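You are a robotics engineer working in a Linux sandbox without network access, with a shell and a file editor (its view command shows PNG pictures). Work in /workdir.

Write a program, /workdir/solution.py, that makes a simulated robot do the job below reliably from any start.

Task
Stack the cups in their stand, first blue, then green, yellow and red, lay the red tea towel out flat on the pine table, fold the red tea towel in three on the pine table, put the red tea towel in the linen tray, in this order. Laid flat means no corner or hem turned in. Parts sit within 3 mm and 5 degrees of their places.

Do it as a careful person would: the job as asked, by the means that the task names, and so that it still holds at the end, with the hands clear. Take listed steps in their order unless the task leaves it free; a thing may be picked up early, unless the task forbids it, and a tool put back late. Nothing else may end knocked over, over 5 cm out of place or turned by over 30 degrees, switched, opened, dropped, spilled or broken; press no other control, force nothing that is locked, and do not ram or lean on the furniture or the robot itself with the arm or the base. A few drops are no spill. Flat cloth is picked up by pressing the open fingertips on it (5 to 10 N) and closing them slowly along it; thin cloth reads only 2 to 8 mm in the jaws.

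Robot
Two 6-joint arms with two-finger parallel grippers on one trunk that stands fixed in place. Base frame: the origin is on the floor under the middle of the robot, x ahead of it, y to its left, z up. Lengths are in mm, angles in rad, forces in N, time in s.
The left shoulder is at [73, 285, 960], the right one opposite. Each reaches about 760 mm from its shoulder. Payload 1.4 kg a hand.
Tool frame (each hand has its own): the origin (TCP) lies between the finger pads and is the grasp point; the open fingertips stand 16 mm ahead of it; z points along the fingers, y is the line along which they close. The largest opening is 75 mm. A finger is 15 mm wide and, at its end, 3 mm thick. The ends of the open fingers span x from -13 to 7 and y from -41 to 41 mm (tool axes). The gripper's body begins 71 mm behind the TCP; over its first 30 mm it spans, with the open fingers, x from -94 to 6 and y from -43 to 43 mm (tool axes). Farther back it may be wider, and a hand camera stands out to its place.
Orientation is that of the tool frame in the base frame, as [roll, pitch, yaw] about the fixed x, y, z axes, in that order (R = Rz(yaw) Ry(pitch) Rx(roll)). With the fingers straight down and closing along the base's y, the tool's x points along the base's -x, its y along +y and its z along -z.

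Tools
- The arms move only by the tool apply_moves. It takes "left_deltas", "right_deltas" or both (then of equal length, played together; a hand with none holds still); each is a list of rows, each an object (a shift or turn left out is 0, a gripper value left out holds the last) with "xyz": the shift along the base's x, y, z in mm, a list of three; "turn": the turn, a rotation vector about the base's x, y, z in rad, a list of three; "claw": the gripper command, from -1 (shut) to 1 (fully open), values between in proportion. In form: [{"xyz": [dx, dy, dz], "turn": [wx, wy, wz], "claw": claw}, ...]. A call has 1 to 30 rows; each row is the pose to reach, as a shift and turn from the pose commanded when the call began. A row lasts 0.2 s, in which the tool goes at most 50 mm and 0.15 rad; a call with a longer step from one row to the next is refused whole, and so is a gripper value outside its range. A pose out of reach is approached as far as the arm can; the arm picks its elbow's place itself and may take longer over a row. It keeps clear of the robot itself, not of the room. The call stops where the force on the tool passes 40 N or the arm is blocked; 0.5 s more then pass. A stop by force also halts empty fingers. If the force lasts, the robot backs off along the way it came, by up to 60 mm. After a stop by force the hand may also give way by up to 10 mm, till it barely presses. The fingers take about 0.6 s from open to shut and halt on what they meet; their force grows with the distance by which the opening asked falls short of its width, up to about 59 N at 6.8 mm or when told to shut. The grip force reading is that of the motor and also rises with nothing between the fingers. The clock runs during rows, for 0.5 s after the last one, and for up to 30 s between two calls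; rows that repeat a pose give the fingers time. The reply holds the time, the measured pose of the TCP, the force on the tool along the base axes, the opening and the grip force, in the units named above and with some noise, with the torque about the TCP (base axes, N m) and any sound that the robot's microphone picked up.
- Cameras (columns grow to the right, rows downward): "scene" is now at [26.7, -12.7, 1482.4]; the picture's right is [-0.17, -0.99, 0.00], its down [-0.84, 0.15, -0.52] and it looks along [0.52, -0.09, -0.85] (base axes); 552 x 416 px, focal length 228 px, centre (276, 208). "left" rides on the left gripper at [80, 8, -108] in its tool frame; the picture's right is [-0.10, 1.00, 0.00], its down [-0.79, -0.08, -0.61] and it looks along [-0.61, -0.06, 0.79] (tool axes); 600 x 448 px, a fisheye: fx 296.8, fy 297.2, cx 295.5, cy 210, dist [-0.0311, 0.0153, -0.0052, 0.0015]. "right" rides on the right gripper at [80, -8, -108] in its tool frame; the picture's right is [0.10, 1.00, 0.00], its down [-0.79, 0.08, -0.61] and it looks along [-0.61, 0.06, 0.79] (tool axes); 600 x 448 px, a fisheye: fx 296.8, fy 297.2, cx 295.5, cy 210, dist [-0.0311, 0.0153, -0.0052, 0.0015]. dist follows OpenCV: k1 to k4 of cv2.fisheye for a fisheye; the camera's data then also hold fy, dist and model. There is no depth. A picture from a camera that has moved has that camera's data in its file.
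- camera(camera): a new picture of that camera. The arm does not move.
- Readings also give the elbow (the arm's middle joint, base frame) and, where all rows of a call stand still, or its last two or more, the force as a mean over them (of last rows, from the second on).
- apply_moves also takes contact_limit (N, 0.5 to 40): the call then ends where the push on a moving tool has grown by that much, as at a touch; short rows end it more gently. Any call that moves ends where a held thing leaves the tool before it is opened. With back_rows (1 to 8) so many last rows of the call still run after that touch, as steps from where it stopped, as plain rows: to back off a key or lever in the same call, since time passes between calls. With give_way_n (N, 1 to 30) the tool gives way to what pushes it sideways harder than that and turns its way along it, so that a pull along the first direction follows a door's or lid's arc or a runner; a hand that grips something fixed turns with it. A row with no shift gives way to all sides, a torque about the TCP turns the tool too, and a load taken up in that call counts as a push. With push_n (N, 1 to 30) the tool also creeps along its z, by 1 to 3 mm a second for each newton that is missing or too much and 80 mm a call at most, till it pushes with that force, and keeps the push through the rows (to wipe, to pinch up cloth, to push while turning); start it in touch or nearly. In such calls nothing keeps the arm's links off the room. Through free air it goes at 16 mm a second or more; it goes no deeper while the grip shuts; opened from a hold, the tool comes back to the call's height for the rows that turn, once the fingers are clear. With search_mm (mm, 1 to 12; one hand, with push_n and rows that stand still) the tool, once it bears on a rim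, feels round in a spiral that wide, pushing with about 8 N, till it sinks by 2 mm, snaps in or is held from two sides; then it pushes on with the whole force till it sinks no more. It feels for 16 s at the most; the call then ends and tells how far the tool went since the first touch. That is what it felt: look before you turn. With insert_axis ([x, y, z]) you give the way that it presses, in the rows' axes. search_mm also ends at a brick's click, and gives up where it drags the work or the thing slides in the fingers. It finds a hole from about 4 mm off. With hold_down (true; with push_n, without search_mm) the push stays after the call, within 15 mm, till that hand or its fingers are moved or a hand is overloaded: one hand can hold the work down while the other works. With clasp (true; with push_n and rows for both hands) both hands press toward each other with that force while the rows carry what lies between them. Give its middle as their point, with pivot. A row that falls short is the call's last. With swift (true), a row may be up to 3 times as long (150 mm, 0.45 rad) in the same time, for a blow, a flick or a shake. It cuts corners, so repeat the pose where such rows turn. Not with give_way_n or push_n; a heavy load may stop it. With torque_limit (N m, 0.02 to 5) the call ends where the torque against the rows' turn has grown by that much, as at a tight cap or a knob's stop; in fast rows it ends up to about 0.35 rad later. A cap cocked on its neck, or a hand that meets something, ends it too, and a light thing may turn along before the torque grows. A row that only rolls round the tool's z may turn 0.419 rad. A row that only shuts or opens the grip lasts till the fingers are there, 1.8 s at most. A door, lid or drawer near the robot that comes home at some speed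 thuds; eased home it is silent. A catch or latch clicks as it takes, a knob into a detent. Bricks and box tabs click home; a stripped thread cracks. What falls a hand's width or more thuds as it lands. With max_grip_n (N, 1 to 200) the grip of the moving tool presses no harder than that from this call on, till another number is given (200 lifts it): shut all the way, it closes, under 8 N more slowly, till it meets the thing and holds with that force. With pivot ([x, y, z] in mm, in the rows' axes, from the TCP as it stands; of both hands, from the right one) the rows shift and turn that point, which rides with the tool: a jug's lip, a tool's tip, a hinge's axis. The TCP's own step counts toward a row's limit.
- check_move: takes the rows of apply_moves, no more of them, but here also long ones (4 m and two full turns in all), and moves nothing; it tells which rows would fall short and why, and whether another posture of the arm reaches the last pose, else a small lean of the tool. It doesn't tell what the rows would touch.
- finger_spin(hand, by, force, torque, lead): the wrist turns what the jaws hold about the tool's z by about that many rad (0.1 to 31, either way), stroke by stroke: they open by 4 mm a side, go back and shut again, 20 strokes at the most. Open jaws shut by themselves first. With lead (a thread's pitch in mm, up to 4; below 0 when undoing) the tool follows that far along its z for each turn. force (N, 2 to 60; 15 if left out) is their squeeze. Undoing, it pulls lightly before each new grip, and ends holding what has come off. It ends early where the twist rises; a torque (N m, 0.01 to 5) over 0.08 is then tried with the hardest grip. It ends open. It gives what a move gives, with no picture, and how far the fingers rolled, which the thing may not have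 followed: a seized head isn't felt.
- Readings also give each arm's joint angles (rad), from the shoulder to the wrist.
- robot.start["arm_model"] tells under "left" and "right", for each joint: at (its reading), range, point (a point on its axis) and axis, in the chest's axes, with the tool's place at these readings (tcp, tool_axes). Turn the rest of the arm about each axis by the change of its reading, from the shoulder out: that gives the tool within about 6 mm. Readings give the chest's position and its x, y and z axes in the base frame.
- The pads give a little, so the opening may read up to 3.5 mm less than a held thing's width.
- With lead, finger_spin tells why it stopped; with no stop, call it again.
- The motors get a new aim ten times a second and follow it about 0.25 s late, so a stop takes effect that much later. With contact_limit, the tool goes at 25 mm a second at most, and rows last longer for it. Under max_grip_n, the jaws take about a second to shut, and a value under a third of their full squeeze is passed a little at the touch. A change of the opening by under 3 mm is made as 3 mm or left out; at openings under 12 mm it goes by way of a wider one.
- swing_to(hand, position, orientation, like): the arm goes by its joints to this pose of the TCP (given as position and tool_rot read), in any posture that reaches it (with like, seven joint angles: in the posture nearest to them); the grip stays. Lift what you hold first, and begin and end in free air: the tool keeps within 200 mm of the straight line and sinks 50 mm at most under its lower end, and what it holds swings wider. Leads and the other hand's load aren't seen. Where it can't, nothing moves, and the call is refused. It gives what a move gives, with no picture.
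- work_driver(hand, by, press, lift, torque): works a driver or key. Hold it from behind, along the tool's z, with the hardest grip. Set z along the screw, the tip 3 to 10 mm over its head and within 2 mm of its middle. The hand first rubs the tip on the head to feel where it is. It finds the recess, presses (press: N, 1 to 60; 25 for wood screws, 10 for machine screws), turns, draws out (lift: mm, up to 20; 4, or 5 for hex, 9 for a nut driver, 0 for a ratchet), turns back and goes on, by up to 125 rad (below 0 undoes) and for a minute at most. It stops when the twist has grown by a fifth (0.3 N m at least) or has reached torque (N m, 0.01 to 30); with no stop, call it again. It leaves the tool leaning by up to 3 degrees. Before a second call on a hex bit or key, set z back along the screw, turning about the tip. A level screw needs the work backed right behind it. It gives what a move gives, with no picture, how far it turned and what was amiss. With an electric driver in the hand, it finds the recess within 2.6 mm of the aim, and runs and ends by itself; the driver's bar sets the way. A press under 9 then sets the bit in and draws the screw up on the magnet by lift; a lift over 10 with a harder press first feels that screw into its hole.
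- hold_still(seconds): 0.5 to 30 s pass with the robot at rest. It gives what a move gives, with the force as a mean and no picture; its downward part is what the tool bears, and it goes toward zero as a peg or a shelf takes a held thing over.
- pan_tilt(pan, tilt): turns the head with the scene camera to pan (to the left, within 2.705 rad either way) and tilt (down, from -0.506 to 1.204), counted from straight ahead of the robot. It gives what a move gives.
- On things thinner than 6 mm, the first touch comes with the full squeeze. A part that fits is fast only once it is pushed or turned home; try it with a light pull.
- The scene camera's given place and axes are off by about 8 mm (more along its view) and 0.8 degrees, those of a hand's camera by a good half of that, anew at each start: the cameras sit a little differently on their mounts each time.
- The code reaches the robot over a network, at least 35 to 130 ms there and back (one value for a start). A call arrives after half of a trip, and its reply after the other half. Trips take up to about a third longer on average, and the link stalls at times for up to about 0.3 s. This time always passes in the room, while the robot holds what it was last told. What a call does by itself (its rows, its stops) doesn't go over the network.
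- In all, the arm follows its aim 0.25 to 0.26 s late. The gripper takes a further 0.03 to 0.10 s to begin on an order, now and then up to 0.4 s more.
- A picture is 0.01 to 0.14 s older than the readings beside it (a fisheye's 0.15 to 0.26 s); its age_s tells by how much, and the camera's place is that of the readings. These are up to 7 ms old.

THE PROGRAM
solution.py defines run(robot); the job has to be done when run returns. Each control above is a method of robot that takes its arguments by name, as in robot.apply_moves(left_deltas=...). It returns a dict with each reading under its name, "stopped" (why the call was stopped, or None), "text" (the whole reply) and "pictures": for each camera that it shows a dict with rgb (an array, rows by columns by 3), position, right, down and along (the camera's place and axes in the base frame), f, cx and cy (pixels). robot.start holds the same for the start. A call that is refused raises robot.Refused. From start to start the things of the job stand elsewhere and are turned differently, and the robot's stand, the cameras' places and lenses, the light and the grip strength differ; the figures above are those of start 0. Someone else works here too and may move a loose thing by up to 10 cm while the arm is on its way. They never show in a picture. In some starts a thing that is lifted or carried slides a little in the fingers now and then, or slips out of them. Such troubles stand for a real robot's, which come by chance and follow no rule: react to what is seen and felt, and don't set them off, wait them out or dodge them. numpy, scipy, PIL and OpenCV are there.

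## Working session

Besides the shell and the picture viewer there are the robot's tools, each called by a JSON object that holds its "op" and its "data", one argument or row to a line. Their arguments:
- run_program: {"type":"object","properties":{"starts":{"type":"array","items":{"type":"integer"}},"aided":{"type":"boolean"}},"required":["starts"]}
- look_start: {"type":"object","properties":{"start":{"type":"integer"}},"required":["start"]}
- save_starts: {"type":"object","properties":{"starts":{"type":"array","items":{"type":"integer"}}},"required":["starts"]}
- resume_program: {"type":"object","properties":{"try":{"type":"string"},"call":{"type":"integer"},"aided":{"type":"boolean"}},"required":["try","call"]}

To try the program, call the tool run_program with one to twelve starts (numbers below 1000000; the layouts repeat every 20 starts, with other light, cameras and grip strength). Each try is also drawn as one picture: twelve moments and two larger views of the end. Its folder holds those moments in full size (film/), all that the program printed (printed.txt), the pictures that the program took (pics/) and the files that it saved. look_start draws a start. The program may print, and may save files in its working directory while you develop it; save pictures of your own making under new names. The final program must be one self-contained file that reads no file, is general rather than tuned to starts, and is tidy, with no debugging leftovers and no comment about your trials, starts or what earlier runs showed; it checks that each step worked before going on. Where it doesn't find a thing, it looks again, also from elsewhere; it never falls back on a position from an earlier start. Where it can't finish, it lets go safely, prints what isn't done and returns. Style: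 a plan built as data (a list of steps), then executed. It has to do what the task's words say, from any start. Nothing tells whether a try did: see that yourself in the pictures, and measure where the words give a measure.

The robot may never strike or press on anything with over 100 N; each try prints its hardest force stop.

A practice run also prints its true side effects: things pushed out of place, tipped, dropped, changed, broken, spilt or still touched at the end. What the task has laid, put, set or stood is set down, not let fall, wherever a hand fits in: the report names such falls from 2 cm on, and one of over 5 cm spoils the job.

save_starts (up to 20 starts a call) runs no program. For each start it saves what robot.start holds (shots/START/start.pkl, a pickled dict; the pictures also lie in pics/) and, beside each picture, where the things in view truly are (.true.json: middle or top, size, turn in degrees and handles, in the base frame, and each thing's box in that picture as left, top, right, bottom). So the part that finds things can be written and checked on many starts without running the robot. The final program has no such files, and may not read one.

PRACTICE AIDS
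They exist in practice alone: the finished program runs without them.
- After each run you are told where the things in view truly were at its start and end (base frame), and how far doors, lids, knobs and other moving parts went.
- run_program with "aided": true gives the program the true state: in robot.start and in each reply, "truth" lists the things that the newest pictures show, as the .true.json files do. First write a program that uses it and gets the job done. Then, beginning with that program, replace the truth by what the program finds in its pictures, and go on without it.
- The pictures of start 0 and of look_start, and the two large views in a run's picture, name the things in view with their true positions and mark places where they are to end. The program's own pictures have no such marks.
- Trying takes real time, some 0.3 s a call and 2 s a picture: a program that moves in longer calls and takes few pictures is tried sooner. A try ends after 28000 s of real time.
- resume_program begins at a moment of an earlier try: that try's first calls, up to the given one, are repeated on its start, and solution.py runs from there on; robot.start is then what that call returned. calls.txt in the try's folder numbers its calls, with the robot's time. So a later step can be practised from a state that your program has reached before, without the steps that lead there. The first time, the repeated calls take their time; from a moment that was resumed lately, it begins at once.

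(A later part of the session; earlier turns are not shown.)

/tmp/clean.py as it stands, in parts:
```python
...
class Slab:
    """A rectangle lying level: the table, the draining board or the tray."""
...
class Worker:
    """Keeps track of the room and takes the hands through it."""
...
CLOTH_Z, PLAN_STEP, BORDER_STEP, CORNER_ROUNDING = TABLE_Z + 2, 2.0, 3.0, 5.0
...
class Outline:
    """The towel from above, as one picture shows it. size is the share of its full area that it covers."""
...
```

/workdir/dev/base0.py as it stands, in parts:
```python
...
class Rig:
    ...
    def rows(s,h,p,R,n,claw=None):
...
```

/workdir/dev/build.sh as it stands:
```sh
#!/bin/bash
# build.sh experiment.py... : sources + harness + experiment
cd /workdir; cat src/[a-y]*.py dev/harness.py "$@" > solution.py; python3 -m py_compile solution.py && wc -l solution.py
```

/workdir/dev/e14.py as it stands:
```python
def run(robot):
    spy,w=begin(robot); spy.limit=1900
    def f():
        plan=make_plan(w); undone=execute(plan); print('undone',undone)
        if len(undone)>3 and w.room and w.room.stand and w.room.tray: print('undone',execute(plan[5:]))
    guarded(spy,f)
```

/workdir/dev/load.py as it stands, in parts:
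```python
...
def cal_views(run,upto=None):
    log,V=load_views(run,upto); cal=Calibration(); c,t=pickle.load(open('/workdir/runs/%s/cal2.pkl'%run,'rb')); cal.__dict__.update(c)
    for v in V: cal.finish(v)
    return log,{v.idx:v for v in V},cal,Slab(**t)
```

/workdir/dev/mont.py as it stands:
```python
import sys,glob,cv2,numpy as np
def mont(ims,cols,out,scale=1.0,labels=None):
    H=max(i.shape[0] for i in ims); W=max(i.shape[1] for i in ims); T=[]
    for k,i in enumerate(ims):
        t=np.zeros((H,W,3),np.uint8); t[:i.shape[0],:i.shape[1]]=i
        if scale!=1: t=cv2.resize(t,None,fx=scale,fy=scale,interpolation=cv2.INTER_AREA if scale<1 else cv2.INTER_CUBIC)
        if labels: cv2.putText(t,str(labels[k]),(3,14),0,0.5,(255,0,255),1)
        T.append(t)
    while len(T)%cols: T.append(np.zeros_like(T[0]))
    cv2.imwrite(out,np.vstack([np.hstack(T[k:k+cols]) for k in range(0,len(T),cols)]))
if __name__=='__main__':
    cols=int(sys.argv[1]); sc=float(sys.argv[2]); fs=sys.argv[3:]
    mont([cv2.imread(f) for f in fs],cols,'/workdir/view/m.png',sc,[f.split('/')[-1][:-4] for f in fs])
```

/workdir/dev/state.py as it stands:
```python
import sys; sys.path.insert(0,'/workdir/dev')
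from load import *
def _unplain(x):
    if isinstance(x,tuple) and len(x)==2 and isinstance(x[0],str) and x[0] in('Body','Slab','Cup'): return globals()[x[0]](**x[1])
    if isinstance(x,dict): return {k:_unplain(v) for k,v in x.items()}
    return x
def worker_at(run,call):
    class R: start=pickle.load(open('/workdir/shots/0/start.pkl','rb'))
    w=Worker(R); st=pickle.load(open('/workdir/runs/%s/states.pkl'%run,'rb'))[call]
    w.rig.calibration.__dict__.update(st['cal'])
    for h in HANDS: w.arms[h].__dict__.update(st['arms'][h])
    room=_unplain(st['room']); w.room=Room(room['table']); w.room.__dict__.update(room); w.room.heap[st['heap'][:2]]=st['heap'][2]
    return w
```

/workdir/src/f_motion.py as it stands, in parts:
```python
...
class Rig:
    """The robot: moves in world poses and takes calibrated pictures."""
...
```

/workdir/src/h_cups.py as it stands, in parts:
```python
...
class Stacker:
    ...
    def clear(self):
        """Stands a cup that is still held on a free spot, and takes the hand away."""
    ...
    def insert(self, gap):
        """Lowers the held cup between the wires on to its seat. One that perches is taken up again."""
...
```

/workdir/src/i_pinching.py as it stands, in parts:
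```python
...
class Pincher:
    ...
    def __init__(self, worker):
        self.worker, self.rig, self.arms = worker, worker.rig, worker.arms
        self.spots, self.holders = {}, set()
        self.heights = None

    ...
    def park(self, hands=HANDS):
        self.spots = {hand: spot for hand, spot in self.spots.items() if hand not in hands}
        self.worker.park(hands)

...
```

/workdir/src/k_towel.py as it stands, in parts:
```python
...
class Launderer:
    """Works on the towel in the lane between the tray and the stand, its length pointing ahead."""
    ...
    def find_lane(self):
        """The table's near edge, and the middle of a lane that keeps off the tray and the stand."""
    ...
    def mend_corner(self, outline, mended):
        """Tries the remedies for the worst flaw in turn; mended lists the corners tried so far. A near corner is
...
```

```bash
cd /workdir && sed -n 1,12p dev/load.py | cut -c1-200; cat > dev/mendtest.py <<'EOF'
import sys,time; sys.path.insert(0,'/workdir/dev')
from state import *
import load
G=Worker.__init__.__globals__
def call(s,rows,options):
    for h,(pose,claw) in rows[-1].items():
        a=s.arms[h]; a.aim=pose; a.q=a.goal.copy(); a.force=np.array([0,0,10.]); a.opening=14
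    return True
Rig.call=call
Launderer.sharpen=lambda L,h,c,d:setattr(c,'angle',2.3) or True
msgs=[]
G['trace']=lambda tag,*a: msgs.append((tag,)+tuple(np.round(x,0).tolist() if isinstance(x,(np.ndarray,float)) else x for x in a if not(isinstance(x,str) and len(x)>8))) if tag in('MEND','wiped','brushed') else None
G['err']=lambda *a:'..........'; G['truth_text']=lambda:''
for a in sys.argv[1:]:
    run,calls=a.split(':'); calls=[int(c) for c in calls.split(',')]
    log,V,cal,table=cal_views(run,set(calls))
    for c in calls:
        mended=[]
        for k in range(2):
            w=worker_at(run,c); L=Launderer(w); L.find_lane(); o=Outline(V[c],Slab(table.centre,table.yaw,table.half+30,CLOTH_Z))
            msgs.clear(); t=time.time()
            try: L.mend_corner(o,mended); L.hands.park(); r='ok'
            except Slip as e: r=str(e)
            print(run[-3:],c,k,r,'%.1fs'%(time.time()-t),msgs)
EOF
dev/build.sh dev/e14.py; python3 dev/mendtest.py 048_start182:293,309 048_start184:541,550 048_start185:534 048_start186:436,532 048_start193:258,303 048_start197:336 048_start199:310,349 048_start188:354 042_start156:288,297 042_start159:489 2>&1 | cut -c1-250
```

```text
import glob,sys
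sys.path.insert(0,'/workdir/dev')
for _f in sorted(glob.glob('/workdir/src/*.py')): exec(compile(open(_f).read(),_f,'exec'))
import pickle,json,time
from mont import mont
np.set_printoptions(precision=2,suppress=True,linewidth=200)
def read_pose(r,h): return np.array(r[h+'_position'],float),Rotation.from_euler('xyz',r[h+'_tool_rot']).as_matrix()
def dots(im,px,col=(255,255,0),s=1,o=(0,0),r=1):
    for u in (np.asarray(px).reshape(-1,2)-o+.5)*s-.5:
        if np.all(np.abs(u)<5000): cv2.circle(im,tuple(np.round(u*8).astype(int)),int(r*8),col,-1,cv2.LINE_AA,3)
def crop(v,c,w,s):
    x,y=np.clip(np.round(c),0,[599,447]).astype(int); im=cv2.copyMakeBorder(v.rgb[...,::-1],w,w+60,w,w+60,0)[y:y+2*w,x:x+2*w]
3046 solution.py
182 293 0 ok 1.1s [('MEND', 'right', [1.0, -1.0], 36.0, 8.0, np.int64(0)), ('wiped', [-55.0, 54.0, -0.0]), ('wiped', [54.0, -53.0, 0.0])]
182 293 1 ok 0.6s [('MEND', 'right', [1.0, -1.0], 36.0, 8.0, np.int64(1)), ('brushed', [68.0, -67.0, 0.0])]
182 309 0 ok 0.1s [('MEND', 'left', [-1.0, 1.0], 24.0, 10.0, np.int64(1)), ('brushed', [-50.0, 51.0, 0.0])]
182 309 1 ok 0.2s [('MEND', 'left', [-1.0, 1.0], 24.0, 10.0, np.int64(2)), ('wiped', [37.0, -38.0, -0.0]), ('wiped', [-36.0, 38.0, 0.0])]
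184 541 0 ok 1.0s [('MEND', 'right', [1.0, -1.0], 31.0, 8.0, np.int64(0)), ('wiped', [-46.0, 50.0, -0.0]), ('wiped', [45.0, -49.0, 0.0])]
184 541 1 ok 0.6s [('MEND', 'right', [1.0, -1.0], 31.0, 8.0, np.int64(1)), ('brushed', [58.0, -63.0, 0.0])]
184 550 0 ok 0.1s [('MEND', 'left', [-1.0, 1.0], 22.0, 8.0, np.int64(1)), ('brushed', [-46.0, 49.0, 0.0])]
184 550 1 ok 0.2s [('MEND', 'left', [-1.0, 1.0], 22.0, 8.0, np.int64(2)), ('wiped', [34.0, -36.0, -0.0]), ('wiped', [-33.0, 35.0, 0.0])]
185 534 0 ok 0.7s [('MEND', 'left', [1.0, 1.0], 26.0, 9.0, np.int64(0)), ('wiped', [-41.0, -40.0, -0.0]), ('wiped', [40.0, 40.0, 0.0])]
185 534 1 ok 0.5s [('MEND', 'left', [1.0, 1.0], 26.0, 9.0, np.int64(1)), ('brushed', [54.0, 53.0, 0.0])]
186 436 0 ok 1.0s [('MEND', 'right', [1.0, -1.0], 27.0, 0.0, np.int64(0)), ('wiped', [-42.0, 43.0, -0.0]), ('wiped', [42.0, -42.0, 0.0])]
186 436 1 ok 0.6s [('MEND', 'right', [1.0, -1.0], 27.0, 0.0, np.int64(1)), ('brushed', [55.0, -55.0, 0.0])]
186 532 0 ok 1.0s [('MEND', 'right', [1.0, -1.0], 31.0, 0.0, np.int64(0)), ('wiped', [-51.0, 46.0, -0.0]), ('wiped', [50.0, -45.0, 0.0])]
186 532 1 ok 0.6s [('MEND', 'right', [1.0, -1.0], 31.0, 0.0, np.int64(1)), ('brushed', [64.0, -58.0, 0.0])]
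193 258 0 there is no room to wipe 0.4s [('MEND', 'left', [1.0, 1.0], 21.0, 39.0, np.int64(0))]
193 258 1 ok 1.0s [('MEND', 'left', [1.0, 1.0], 21.0, 39.0, np.int64(1)), ('brushed', [48.0, 45.0, 0.0])]
193 303 0 ok 1.6s [('MEND', 'left', [1.0, 1.0], 23.0, 38.0, np.int64(0)), ('wiped', [0.0, 19.0, 0.0], [-0.0, -19.0, -0.0])]
193 303 1 ok 0.9s [('MEND', 'left', [1.0, 1.0], 23.0, 38.0, np.int64(1)), ('brushed', [49.0, 49.0, 0.0])]
197 336 0 ok 0.5s [('MEND', 'left', [-1.0, 1.0], 28.0, 0.0, np.int64(1)), ('brushed', [-53.0, 60.0, 0.0])]
197 336 1 ok 0.8s [('MEND', 'left', [-1.0, 1.0], 28.0, 0.0, np.int64(2)), ('wiped', [41.0, -46.0, -0.0]), ('wiped', [-41.0, 46.0, 0.0])]
199 310 0 the right hand has no room to pinch 0.2s [('MEND', 'right', [1.0, -1.0], 31.0, 28.0, np.int64(0))]
199 310 1 the right hand has no room to pinch 0.2s [('MEND', 'right', [1.0, -1.0], 31.0, 28.0, np.int64(1))]
199 349 0 there is no room to wipe 0.4s [('MEND', 'right', [1.0, -1.0], 20.0, 0.0, np.int64(0))]
199 349 1 there is no room to wipe 0.3s [('MEND', 'right', [1.0, -1.0], 20.0, 0.0, np.int64(1))]
188 354 0 ok 1.4s [('MEND', 'left', [-1.0, 1.0], 16.0, 21.0, np.int64(1)), ('brushed', [-37.0, 43.0, 0.0])]
188 354 1 ok 0.6s [('MEND', 'left', [-1.0, 1.0], 16.0, 21.0, np.int64(2)), ('wiped', [-16.0, -2.0, 0.0])]
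156 288 0 ok 0.2s [('MEND', 'left', [-1.0, 1.0], 23.0, 17.0, np.int64(1)), ('brushed', [-54.0, 45.0, 0.0])]
156 288 1 ok 0.2s [('MEND', 'left', [-1.0, 1.0], 23.0, 17.0, np.int64(2)), ('wiped', [40.0, -34.0, -0.0]), ('wiped', [-39.0, 33.0, 0.0])]
156 297 0 there is no room to wipe 0.7s [('MEND', 'right', [1.0, -1.0], 19.0, 9.0, np.int64(0)), ('wiped', [-32.0, 29.0, -0.0])]
156 297 1 ok 0.9s [('MEND', 'right', [1.0, -1.0], 19.0, 9.0, np.int64(1)), ('brushed', [46.0, -41.0, 0.0])]
159 489 0 there is no room to wipe 0.6s [('MEND', 'right', [1.0, -1.0], 15.0, 49.0, np.int64(0))]
159 489 1 there is no room to wipe 0.6s [('MEND', 'right', [1.0, -1.0], 15.0, 49.0, np.int64(1))]
```

```bash
cd /workdir; ls; wc -l src/*; cat src/k_towel.py
```

```text
__pycache__
dev
pics
runs
shots
solution.py
src
src_bak_030
src_bak_031
src_bak_032
src_bak_039
src_bak_040
src_bak_041
src_bak_042
src_bak_048
start0
view
   149 src/a_geometry.py
   172 src/b_view.py
   239 src/c_calibration.py
   534 src/d_things.py
   128 src/e_room.py
   180 src/f_motion.py
   187 src/g_worker.py
   443 src/h_cups.py
   265 src/i_pinching.py
   101 src/j_outline.py
   505 src/k_towel.py
    55 src/l_plan.py
  2958 total


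# ---------------------------------------------------------------- spreading, folding and putting away the towel

TOWEL_LENGTH, TOWEL_WIDTH = 2 * TOWEL_HALF
PACKET_HALF = TOWEL_HALF / [3, 1]
HANG_Z, NEAREST_X, CROWN_YAW = TOUCH_Z + 490, 240.0, deg(20)
PINCH_OPENING, PINCH_FORCE, SMOOTH_FORCE = 46.0, 9.0, 4.0
HEM_INSET, HEM_LENGTHS, BLUNTEST, LEAST_DIAGONAL = 10.0, (180.0, 315.0), deg(158), 400.0
FLAW, MOST_SLACK, MENDS, MOST_TRIES, PATIENCE = 9.5, 10.0, 5, 90, 3600.0
CREASE_INSET, RIB_OPENING, RIB_AHEAD, DRAW_FORCE = 30.0, 75.0, 14.0, 6.0
TRAY_SLACKS = 0.0, 2.0, 4.0, 7.0
CREASE_PATH = [(150, 140)], [(102, 94), (68, 62)], [(29, 20), (19, 8)]


@dataclass
class Corner:
    """A corner of the towel's outline, the way out of it, and where and how to pinch beside it.
    A pinch that makes a crease keeps to its heading, and can only move inward, along or across it."""
    tip: np.ndarray
    outward: np.ndarray
    inset: np.ndarray
    yaw: float
    feed: np.ndarray = None
    inward: np.ndarray = None
    angle: float = np.pi / 2

    def spot(self, depth):
        if self.inward is None:
            return Spot(self.tip + self.inset - depth * self.outward, self.yaw)
        return Spot(self.tip + self.inset + depth * self.inward, self.yaw, play=deg(13))


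class Launderer:
    """Works on the towel in the lane between the tray and the stand, its length pointing ahead."""

    def __init__(self, worker):
        self.worker, self.rig, self.hands = worker, worker.rig, Pincher(worker)
        self.near = self.middle = None
        self.doubted = False

    @property
    def room(self):
        return self.worker.room

    def find_lane(self):
        """The table's near edge, and the middle of a lane that keeps off the tray and the stand."""
        room = self.room
        self.hands.mind_room()
        self.near = room.table.centre[0] - TABLE_HALF[0] + 4
        heights, middles = room.heights({"towel"}, 0.0), np.arange(-200.0, 250.0, 4.0)
        things = (heights > TABLE_Z + 3) & (room.table.outside(room.grid) < -5) & (room.grid[..., 0] > MOUNT_FRONT)
        gaps = np.abs(room.grid[things][:, 1] - middles[:, None]) - TOWEL_HALF[1]
        tall = gaps[:, heights[things] > TRAY_TOP].min(1, initial=np.inf)
        cost = 4 * np.maximum(26 - gaps.min(1), 0) + 3 * np.maximum(45 - tall, 0) + np.maximum(105 - tall, 0)
        self.middle = middles[(cost + 0.1 * np.abs(middles)).argmin()]

    def place(self, ahead, left, height):
        """A point given from the middle of the lane's near end."""
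        return np.array([self.near + ahead, self.middle + left, TOUCH_Z + height])

    def in_lane(self, span, *path):
        """Stages for both hands in the lane, from pairs of x and height."""
        return [abreast(self.place(x - self.near, 0, height), span) for x, height in path]

    def outline(self, view, area):
        outline = Outline(view, area, [cup.world(CUP_HULL) for colour, cup in self.room.all_cups().items() if colour == "red"])
        return None if outline.border is None else outline

    def survey(self, whole=True):
        """The towel as the scene camera sees it; with whole, the things round it are found anew too."""
        table, view = self.room.table, self.rig.look("scene")
        if whole:
            self.worker.follow_stock(view)
            self.find_lane()
        outline = self.outline(view, Slab(table.centre, table.yaw, table.half + 30, CLOTH_Z))
        if outline is None:
            raise Failure("the towel is not to be seen")
        self.room.heap[:] = 0
        self.room.heap[self.room.cells(outline.points)] = 70 if outline.size < 0.35 else 35
        trace("SURVEY", outline.size, 2 * outline.rectangle().half, outline.flaw(TOWEL_HALF).gap, outline.shortfall(PACKET_HALF), "lane", self.middle, truth_text())
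        return outline

    def sharpen(self, hand, corner, doubt):
        """Measures a corner anew with a hand's camera; False if it is not within the doubt of its place."""
        outline = self.outline(self.rig.look(hand), Slab(corner.tip[:2], 0.0, np.full(2, doubt + 50), CLOTH_Z))
        tip = outline and outline.extreme(corner.outward, corner.tip, doubt + 25)
        trace("sharpen", hand, corner.tip, None if tip is None else tip - corner.tip)
        if tip is None or length(tip - corner.tip) > doubt:
            return False
        corner.tip, corner.angle = tip, outline.angle(tip, 14.0)
        return True

    def spots_for(self, corners, deeper=0.0):
        """Where to pinch beside the corners: a little farther in, if a hand has no room there."""
        spots = {hand: self.hands.on_floor(corner.spot(deeper)) for hand, corner in corners.items()}
        for hand, corner in corners.items():
            for depth in deeper + np.array([0, 8, 16, 28, 42]):
                spots[hand] = self.hands.on_floor(corner.spot(depth))
                if self.hands.can_pinch(hand, spots):
                    break
            else:
                raise Slip("the %s hand has no room to pinch" % hand)
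        return spots

    def take(self, corners, opening=PINCH_OPENING, force=PINCH_FORCE):
        """Pinches the towel beside the corners, one for each hand; a miss is tried again farther in.
        Where a hand's camera does not bear a corner out, the scene camera is asked once more."""
        missing = corners
        for tries in range(4):
            self.hands.hover(self.spots_for(missing))
            agreed = [self.sharpen(hand, corner, 25.0) for hand, corner in missing.items()]
            if not tries:
                self.doubted = not (all(agreed) or self.doubted)
                if self.doubted:
                    raise Slip("the towel is not where it was")
            feeds = {hand: corner.feed for hand, corner in missing.items() if corner.feed is not None}
            self.hands.pinch(self.spots_for(missing, 4.0 * tries), opening + 6 * tries, force + tries, feeds)
            missing = {hand: corner for hand, corner in corners.items() if hand not in self.hands.holders}
            if not missing:
                return
            self.hands.let_go(missing)
        raise Slip("the fingers do not catch the towel")

    def end_corners(self, outline, facing):
        """The corners of the side that faces a heading, for both hands; None if it is no short hem."""
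        one, way = outline.extreme(heading(facing - deg(45))), heading(facing + deg(45))
        others = [peak for peak in outline.peaks(way)
                  if HEM_LENGTHS[0] < length(peak - one) < HEM_LENGTHS[1] and outline.angle(peak) < BLUNTEST]
        trace("end", np.degrees(facing), one, *(others or [one])[:1], length((others or [one])[0] - one), np.degrees([outline.angle(tip) for tip in [one] + others[:1]]))
        if not others or outline.angle(one) > BLUNTEST:
            return None
        tips = sorted((one, outline.extreme(way, others[0], 20.0)), key=lambda tip: -tip[1])
        across = unit(tips[0] - tips[1])
        yaw = wrap(bearing(across) - np.pi / 2)
        body = -heading(yaw) * np.sign(np.cos(yaw - facing))
        return {hand: Corner(tip, unit(SIDE[hand] * across - body), HEM_INSET * body - 24 * SIDE[hand] * across, yaw,
                             -SIDE[hand] * across) for hand, tip in zip(HANDS, tips)}

    def put_down(self):
        """Lays whatever the hands still hold in the lane, and takes them away."""
        hands = self.hands
        holders = hands.holding(hands.holders)
        idle = [hand for hand in hands.spots if hand not in holders]
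        if idle:
            hands.let_go(idle)
            hands.park(idle)
        if holders and max(hands.spots[hand].point[2] for hand in holders) > TOUCH_Z + 60:
            for point in (170, 0, 400), (170, 0, 200), (230, 0, 35):
                stage = abreast(self.place(*point), 200.0 * (len(holders) - 1))
                with suppress(Slip):
                    hands.glide({hand: stage[hand] for hand in holders}, free=False)
        if holders:
            hands.let_go(holders)
        hands.park()

    def recover(self, slip):
        trace("SLIP", slip)
        print("Trying again:", slip)
        self.put_down()

    def take_anywhere(self, hand, outline):
        """Pinches the towel where it lies thickest, if possible well away from the tray's rim."""
        hands = self.hands
        points = sorted(outline.inmost(), key=lambda point: abs(self.room.tray.outside(point)) < 60)
        spots = (hands.on_floor(Spot(point, -SIDE[hand] * deg(30))) for point in points)
        spot = first(spot for spot in spots if hands.can_pinch(hand, {hand: spot}))
        for opening in (50.0, 65.0, 75.0) if spot else ():
            hands.hover({hand: spot})
            hands.pinch({hand: spot}, opening, 3.0 if outline.size < 0.3 else PINCH_FORCE)
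            if hands.holders:
                return
            hands.let_go([hand])
        raise Slip("the fingers do not catch the towel")

    def shift_aside(self):
        """Lifts the heap and piles it up again on the free spot that is farthest to the left."""
        hands, room = self.hands, self.room
        outline = self.survey()
        spots = room.table.grid(10.0, 110.0).reshape(-1, 3)
        spots = spots[(room.heights({"towel"}, 100.0)[room.cells(spots)] <= TABLE_Z) & (spots[:, 0] < 540)]
        if not len(spots):
            raise Failure("there is no room to put the towel aside")
        spot = Spot(spots[(spots[:, 1] - 0.1 * np.abs(spots[:, 0] - self.near - 200)).argmax()])
        try:
            self.take_anywhere("left", outline)
            hands.carry({"left": hands.spots["left"].at(330)}, {"left": spot.at(360)}, {"left": spot.at(45)})
            hands.let_go(["left"])
        finally:
            self.put_down()
        self.worker.search()

    def trail(self, holder, hang=480, last=190):
        """Trails the hanging towel over the table so that its lowest corner is left lying free;
        returns the way in which that tail points."""
        side = SIDE[holder]
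        start, end = self.place(75, -20 - side * 85, hang), self.place(380, 25 + side * 95, last)
        self.hands.carry({holder: Spot(self.place(170, 0, hang + 40))}, {holder: Spot(start + 30 * UP)}, step=26.0)
        self.hands.carry({holder: Spot(start)}, {holder: Spot(end)})
        return unit(level(start - end))

    def take_tail(self, hand, way):
        outline = self.survey(whole=False)
        tip = outline.extreme(way)
        outward = unit(tip - outline.around(tip, 70.0).mean(0))
        self.doubted = True
        self.take({hand: Corner(tip, outward, -20 * outward, bearing(-outward))})

    def release(self, hand):
        self.hands.let_go([hand])
        self.hands.park([hand])

    def hand_over(self, giver):
        """Lets the towel hang from the other hand alone."""
        side = SIDE[giver]
        self.hands.carry({giver: Spot(self.place(160, side * 140, 350)), OTHER[giver]: Spot(self.place(160, -side * 50, 500))})
        self.release(giver)

    def take_corner(self, outline):
        """Gets a corner into the right hand, for the lowest point of a hanging towel is one."""
        self.take_anywhere("left", outline)
        way = self.trail("left", 370, 70)
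        self.release("left")
        try:
            self.take_tail("right", way)
        except Slip:
            self.put_down()
            self.take_tail("left", way)
            self.take_tail("right", self.trail("left"))
            self.hand_over("left")

    def take_diagonal(self):
        """Gets the corner opposite to the right hand's into the other hand; returns their span."""
        for holder in ("right", "left", "right"):
            self.take_tail(OTHER[holder], self.trail(holder))
            self.hands.carry(abreast(self.place(220, 60, 400), 380, 0.0, deg(20)))
            span = self.hands.stretch(505)
            trace("DIAGONAL", span, truth_text())
            trace("peek", self.rig.look("scene"))
            if span > LEAST_DIAGONAL:
                return span
            self.hand_over(holder)
            self.hands.shake()
        raise Slip("no two opposite corners were found")

    def lay_crown(self, outline):
        """Lays the towel down from two opposite corners. It then lies doubled along its diagonal,
        as a rule with a short hem free on the right."""
        self.take_corner(outline)
        span = self.take_diagonal()
        end = self.place(min(205, 425 - self.near), -125, 14) + span / 2 * heading(CROWN_YAW + np.pi / 2)
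        stages = [abreast(end + ahead * heading(CROWN_YAW) + height * UP, span, CROWN_YAW, deg(20))
                  for ahead, height in ((285, 300), (260, 235), (0, 0))]
        x, y, _ = stages[-1]["left"].point
        stages[-1]["left"].point[:] = max(x, self.near + 45), y - max(self.near + 45 - x, 0) / 4, TRAY_TOP + 25
        self.hands.carry(*stages)
        self.hands.let_go(HANDS)

    def hang(self, x):
        """Lifts the towel clear of the table by the held hem, and draws that taut; returns its span."""
        span = min(self.hands.span(), 240.0)
        middle = (self.hands.spots["left"].point + self.hands.spots["right"].point) / 2
        self.hands.carry(*self.in_lane(span - 12, ((middle[0] + self.near + 250) / 2, 250), (x, HANG_Z - TOUCH_Z)), step=26.0)
        span = self.hands.stretch(320) + 2
        trace("HANG", span)
        trace("peek", self.rig.look("scene"))
        return span

    def lay_toward(self, corners):
        """Hangs the towel by the corners, drags it toward the robot, so that its far end lies smooth,
        and drops the rest on it."""
        self.take(corners)
        span, last = self.hang(590.0), max(NEAREST_X, self.near + 25)
        self.hands.carry(*self.in_lane(span, (650, 470), (last, 190), (last + 60, 14)))
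        self.hands.let_go(HANDS)

    def lay_away(self, corners):
        """Hangs the towel by its far corners and lays it out, drawing it up over the table's edge."""
        wanted = self.near + TOWEL_LENGTH + 12
        inset = np.clip(wanted - self.farthest(TOWEL_WIDTH - 2 * PINCH_OPENING), HEM_INSET, 45)
        for corner in corners.values():
            corner.inset = corner.inset - (inset - HEM_INSET) * heading(corner.yaw)
        self.take(corners)
        span = self.hang(self.near + 90)
        far = min(wanted - inset, self.farthest(span))
        trace("away", wanted, far, inset, span)
        self.hands.carry(*self.in_lane(span, (self.near - 25, 470), (self.near - 15, 400), (self.near + 200, 200),
                                       (far - 70, 35), (far, 6)), step=18.0)
        self.hands.smooth_out({hand: heading(SIDE[hand] * np.pi / 2) for hand in HANDS},
                              min((TOWEL_WIDTH - span) / 2 + 12, 75.0), SMOOTH_FORCE)

    def farthest(self, span):
        """How far ahead both hands can bring their fingertips down with their elbows still bent."""
        for x in np.arange(770.0, 600.0, -5.0):
            spots = self.in_lane(span, (x, 0))[0]
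            postures = [self.hands.posture(hand, spots) for hand in HANDS]
            if all(q is not None and q[2] > 0.72 for q in postures):
                return x
        return 600.0

    def mend_corner(self, outline, mended):
        """Tries the remedies for the worst flaw in turn; mended lists the corners tried so far. A near corner is
        most often curled up, and is brushed outward first; a far one is most often pleated or turned under."""
        towel, flaw = outline.fitted(TOWEL_HALF), outline.flaw(TOWEL_HALF)
        signs, gap = np.sign(towel.local(flaw.place)), flaw.gap + CORNER_ROUNDING
        hand, place = "left" if signs[1] > 0 else "right", towel.world(towel.half * signs)
        outward, way = unit(towel.world(signs) - towel.world([0, 0])), unit(flaw.place - flaw.border)
        corner, turn = Corner(flaw.border, outward, -18 * outward, towel.yaw), mended.count(tuple(signs)) + (signs[0] < 0)
        mended.append(tuple(signs))
        trace("MEND", hand, signs, gap, length(flaw.place - place), turn)
        if length(flaw.place - place) < 45 and turn % 2:
            self.hands.hover(self.spots_for({hand: corner}))
            self.hands.brush(hand, Spot(place - (2 * gap + 16) * outward, towel.yaw), (2 * gap + 24) * outward, SMOOTH_FORCE)
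        elif length(flaw.place - place) < 20:
            self.draw_out(hand, corner, place, gap)
        elif abs(way @ heading(towel.yaw)) < 0.7:
            self.draw_taut(outline, towel, towel.local(flaw.border)[0], gap)
        else:
            self.hands.hover(self.spots_for({hand: corner}))
            self.hands.wipe({hand: Spot(flaw.border - 16 * way, towel.yaw, sweep=gap * way)}, SMOOTH_FORCE)

    def draw_out(self, hand, corner, place, gap):
        """Draws a corner out to its place. A blunt one is drawn in first, which rolls out what is turned under there."""
        hands, outward = self.hands, corner.outward
        hands.hover(self.spots_for({hand: corner}))
        self.sharpen(hand, corner, 20.0)
        trace("angle", np.degrees(corner.angle))
        if corner.angle > deg(112):
            hands.wipe({hand: Spot(place - (2 * gap + 14) * outward, corner.yaw, sweep=-(2 * gap + 6) * outward)}, SMOOTH_FORCE)
            corner.tip = place - 2 * gap * outward
            hands.hover(self.spots_for({hand: corner}))
            self.sharpen(hand, corner, 45.0)
        hands.wipe({hand: Spot(corner.tip + corner.inset, corner.yaw, sweep=place + 5 * outward - corner.tip)}, SMOOTH_FORCE)

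    def draw_taut(self, outline, towel, x, gap):
        """Draws both side hems outward at once, x along the towel, which opens a pleat between them."""
        x, border = np.clip(x, 18 - towel.half[0], towel.half[0] - 25), towel.local(outline.border)
        across, left = border[np.abs(border[:, 0] - x) < 6, 1], heading(towel.yaw + np.pi / 2)
        spots = {hand: Spot(towel.world([x, side * ((side * across).max(initial=100) - 15)]), towel.yaw,
                            sweep=side * (gap / 2 + 8) * left) for hand, side in SIDE.items()}
        self.hands.hover(spots)
        self.hands.wipe(spots, SMOOTH_FORCE)

    def lies_flat(self, outline, slack=0.0):
        return (outline.size > 0.925 - slack / 700 and outline.flaw(TOWEL_HALF).gap < FLAW + slack
                and self.room.table.outside(outline.border).max() < 6 + slack)

    def lies_folded(self, outline, slack=0.0):
        return 0.28 < outline.size < 0.39 + slack / 400 and outline.shortfall(PACKET_HALF) < 17 + slack

    def lies_in_tray(self, outline, slack=0.0):
        trace("TRAY", self.room.tray.outside(outline.border).max(), outline.size, 2 * outline.packet().half, outline.shortfall(PACKET_HALF), truth_text())
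        return (self.room.tray.outside(outline.border).max() < slack and outline.shortfall(PACKET_HALF) < 25 + slack
                and 2 * outline.packet().half[1] > TOWEL_WIDTH - 8 - slack)

    def mend(self, outline, slack):
        """Works on the corners of a towel that is nearly flat; True if it then lies flat."""
        mended = []
        try:
            while len(mended) < MENDS and not self.lies_flat(outline, slack):
                if not 5 < outline.flaw(TOWEL_HALF).gap < 40:
                    break
                trace("DO", "mend")
                self.mend_corner(outline, mended)
                self.hands.park()
                outline = self.survey()
        except Slip as slip:
            self.recover(slip)
            outline = self.survey()
        return self.lies_flat(outline, slack + 2)

    def spread(self):
        """Lays the towel by one end and then by the other, for the free end straightens as it hangs.
        A crease that outlasts several such rounds is borne with."""
        facing, lays, slack = None, 0, 0.0
        for _ in range(MOST_TRIES):
            outline = self.survey()
            if outline.size > 0.88:
                if self.mend(outline, slack):
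                    return
                outline, facing = self.survey(), np.pi
                slack = min(slack + 2 * (outline.size > 0.92), MOST_SLACK - 2)
            if self.rig.clock > PATIENCE:
                break
            facing = np.pi if facing is None and outline.size > 0.85 else facing
            hopeful = facing is not None and outline.size > (0.76 if facing == np.pi else 0.3)
            hopeful = hopeful and (facing == 0 or lays < (10 if outline.size > 0.88 else 6))
            corners = hopeful and self.end_corners(outline, facing)
            try:
                if corners:
                    trace("DO", "away" if facing == 0 else "toward")
                    lays += 1
                    self.lay_away(corners) if facing == 0 else self.lay_toward(corners)
                    facing = np.pi if facing == 0 else 0
                else:
                    trace("DO", "crown")
                    facing, lays = CROWN_YAW - deg(56), 0
                    self.lay_crown(outline)
                self.hands.park()
            except Slip as slip:
                facing, lays = None if self.hands.holders or lays > 11 else facing, lays + 1
                self.recover(slip)
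        raise Failure("the towel does not lie flat")

    def fold(self):
        """Pinches a crease across the towel a third of the way along, draws the towel back within
        easy reach, and lays the crease on the far hem, which leaves three layers."""
        hands, outline = self.hands, self.survey()
        if not self.lies_flat(outline, MOST_SLACK + 3):
            raise Slip("the towel does not lie flat")
        towel = outline.rectangle()
        ahead, left = heading(towel.yaw), heading(towel.yaw + np.pi / 2)

        def corner(hand, x, end, along):
            side = SIDE[hand]
            return Corner(towel.world([x, side * towel.half[1]]), unit(end * ahead + side * left),
                          along * ahead - CREASE_INSET * side * left, towel.yaw + np.pi / 2, inward=-side * left)

        self.take({hand: corner(hand, -towel.half[0], -1, towel.half[0] * 2 / 3) for hand in HANDS})
        span, aside = hands.span(), np.mean([towel.local(spot.point)[1] for spot in hands.spots.values()])
        far = max(self.near + 190, 470.0) - towel.centre[0]

        def stage(hem, yaw, back, height):
            return abreast(at_height(hem - back * heading(yaw) + aside * left, TOUCH_Z + height), span, yaw, turn=np.pi / 2)

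        hands.carry({hand: Spot(spot.point - 30 * ahead, spot.yaw).at(150) for hand, spot in hands.spots.items()},
                    stage(towel.world([far, 0]), towel.yaw, 190, 160), step=16.0)
        trace("peek", self.rig.look("scene"))
        ends = {hand: corner(hand, far, 1, 0.0) for hand in HANDS}
        for path in CREASE_PATH:
            for hand in HANDS:
                self.sharpen(hand, ends[hand], 55.0)
            trace("far", truth_text())
            hem, yaw = (ends["left"].tip + ends["right"].tip) / 2, bearing(ends["left"].tip - ends["right"].tip) - np.pi / 2
            hands.carry(*[stage(hem, yaw, back, height) for back, height in path], step=14.0)
        trace("laid", *[err(self.rig, hand) for hand in HANDS])
        trace("peek", self.rig.look("left"))
        hands.let_go(HANDS, 26.0)
        hands.park()
        if not self.lies_folded(self.survey()):
            raise Slip("the towel is not folded in three")

    def carry_packet(self, packet):
        """Pinches a rib across one end of the folded towel, and lays the towel lengthwise into the tray."""
        hands = self.hands
        ahead, left, inset = heading(packet.yaw), heading(packet.yaw + np.pi / 2), RIB_OPENING / 2 + 6
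        rib = Corner(packet.world(packet.half), unit(ahead + left), (RIB_AHEAD - packet.half[0]) * ahead - inset * left,
                     packet.yaw, inward=-left)
        self.take({"left": rib}, RIB_OPENING, PINCH_FORCE + 5)
        hang = TOWEL_WIDTH - (rib.tip - hands.spots["left"].point) @ left - RIB_OPENING / 2
        hands.carry({"left": Spot(packet.world([0, 30], TOUCH_Z + 160), packet.yaw)},
                    {"left": Spot(packet.world([0, -20], TOUCH_Z + hang + 60), packet.yaw)}, step=18.0)
        self.worker.follow_stock(self.rig.look("scene"))
        tray = self.room.tray
        last = TOWEL_HALF[1] - hang + 12

        def over(x, height):
            point = tray.world([x, 6.0], TOUCH_Z + height)
            return {"left": Spot(point, tray.yaw + np.pi / 2, np.clip((point[0] + 0.7 * height - 480) / 260, 0, 1.3))}

        hands.carry(over(0, hang + 60), over(last + hang + 34, hang + 55))
        trace("peek", self.rig.look("scene"))
        hands.carry(over(last + hang + 14, hang + 10), over(last + 56, 72), over(last + 88, 16), over(last + 2, 16), step=16.0)
        hands.smooth_out({"left": -1.3 * heading(tray.yaw)}, RIB_OPENING, SMOOTH_FORCE)
        hands.park()

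    def draw_straight(self, outline):
        """Draws the towel in the tray by the end that has more room toward the wall there,
        which also pulls out what is left of the rib."""
        tray = self.room.tray
        border = tray.local(outline.border)
        way = 1 if border[:, 0].max() < -border[:, 0].min() - 10 else -1
        along = way * border[:, 0]
        hem = along > along.max() - 70
        side = np.clip((border[hem, 1].min() + border[hem, 1].max()) / 2, -15, 15)
        end = along[hem & (np.abs(border[:, 1] - side) < 45)].min(initial=TRAY_HALF[0] - 24)
        trace("draw", way, end, side)
        spots = {"left": Spot(tray.world([way * (end - 24), side], TRAY_FLOOR + 6), tray.yaw, play=deg(13),
                              sweep=rot_z(tray.yaw) @ [way * (TRAY_HALF[0] - 10 - end), -side / 2, 0])}
        self.hands.hover(spots)
        self.hands.wipe(spots, DRAW_FORCE, RIB_OPENING)
        self.hands.park()

    def put_away(self):
        for _ in range(3):
            outline = self.survey()
            if self.room.tray.outside(outline.points.mean(0)) < 0 or not self.lies_folded(outline, 4.0):
                break
            try:
                self.carry_packet(outline.packet())
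            except Slip as slip:
                self.recover(slip)
        for slack in TRAY_SLACKS:
            view = self.rig.look("scene")
            self.worker.follow_stock(view)
            outline = self.outline(view, replace(self.room.tray, half=TRAY_HALF + 60, top=TRAY_FLOOR + 10))
            if outline and self.lies_in_tray(outline, slack):
                return
            if not outline or outline.shortfall(PACKET_HALF) > 60 or slack == TRAY_SLACKS[-1]:
                break
            try:
                self.draw_straight(outline)
            except Slip as slip:
                self.recover(slip)
        raise Slip("the towel does not lie folded in the tray")
```

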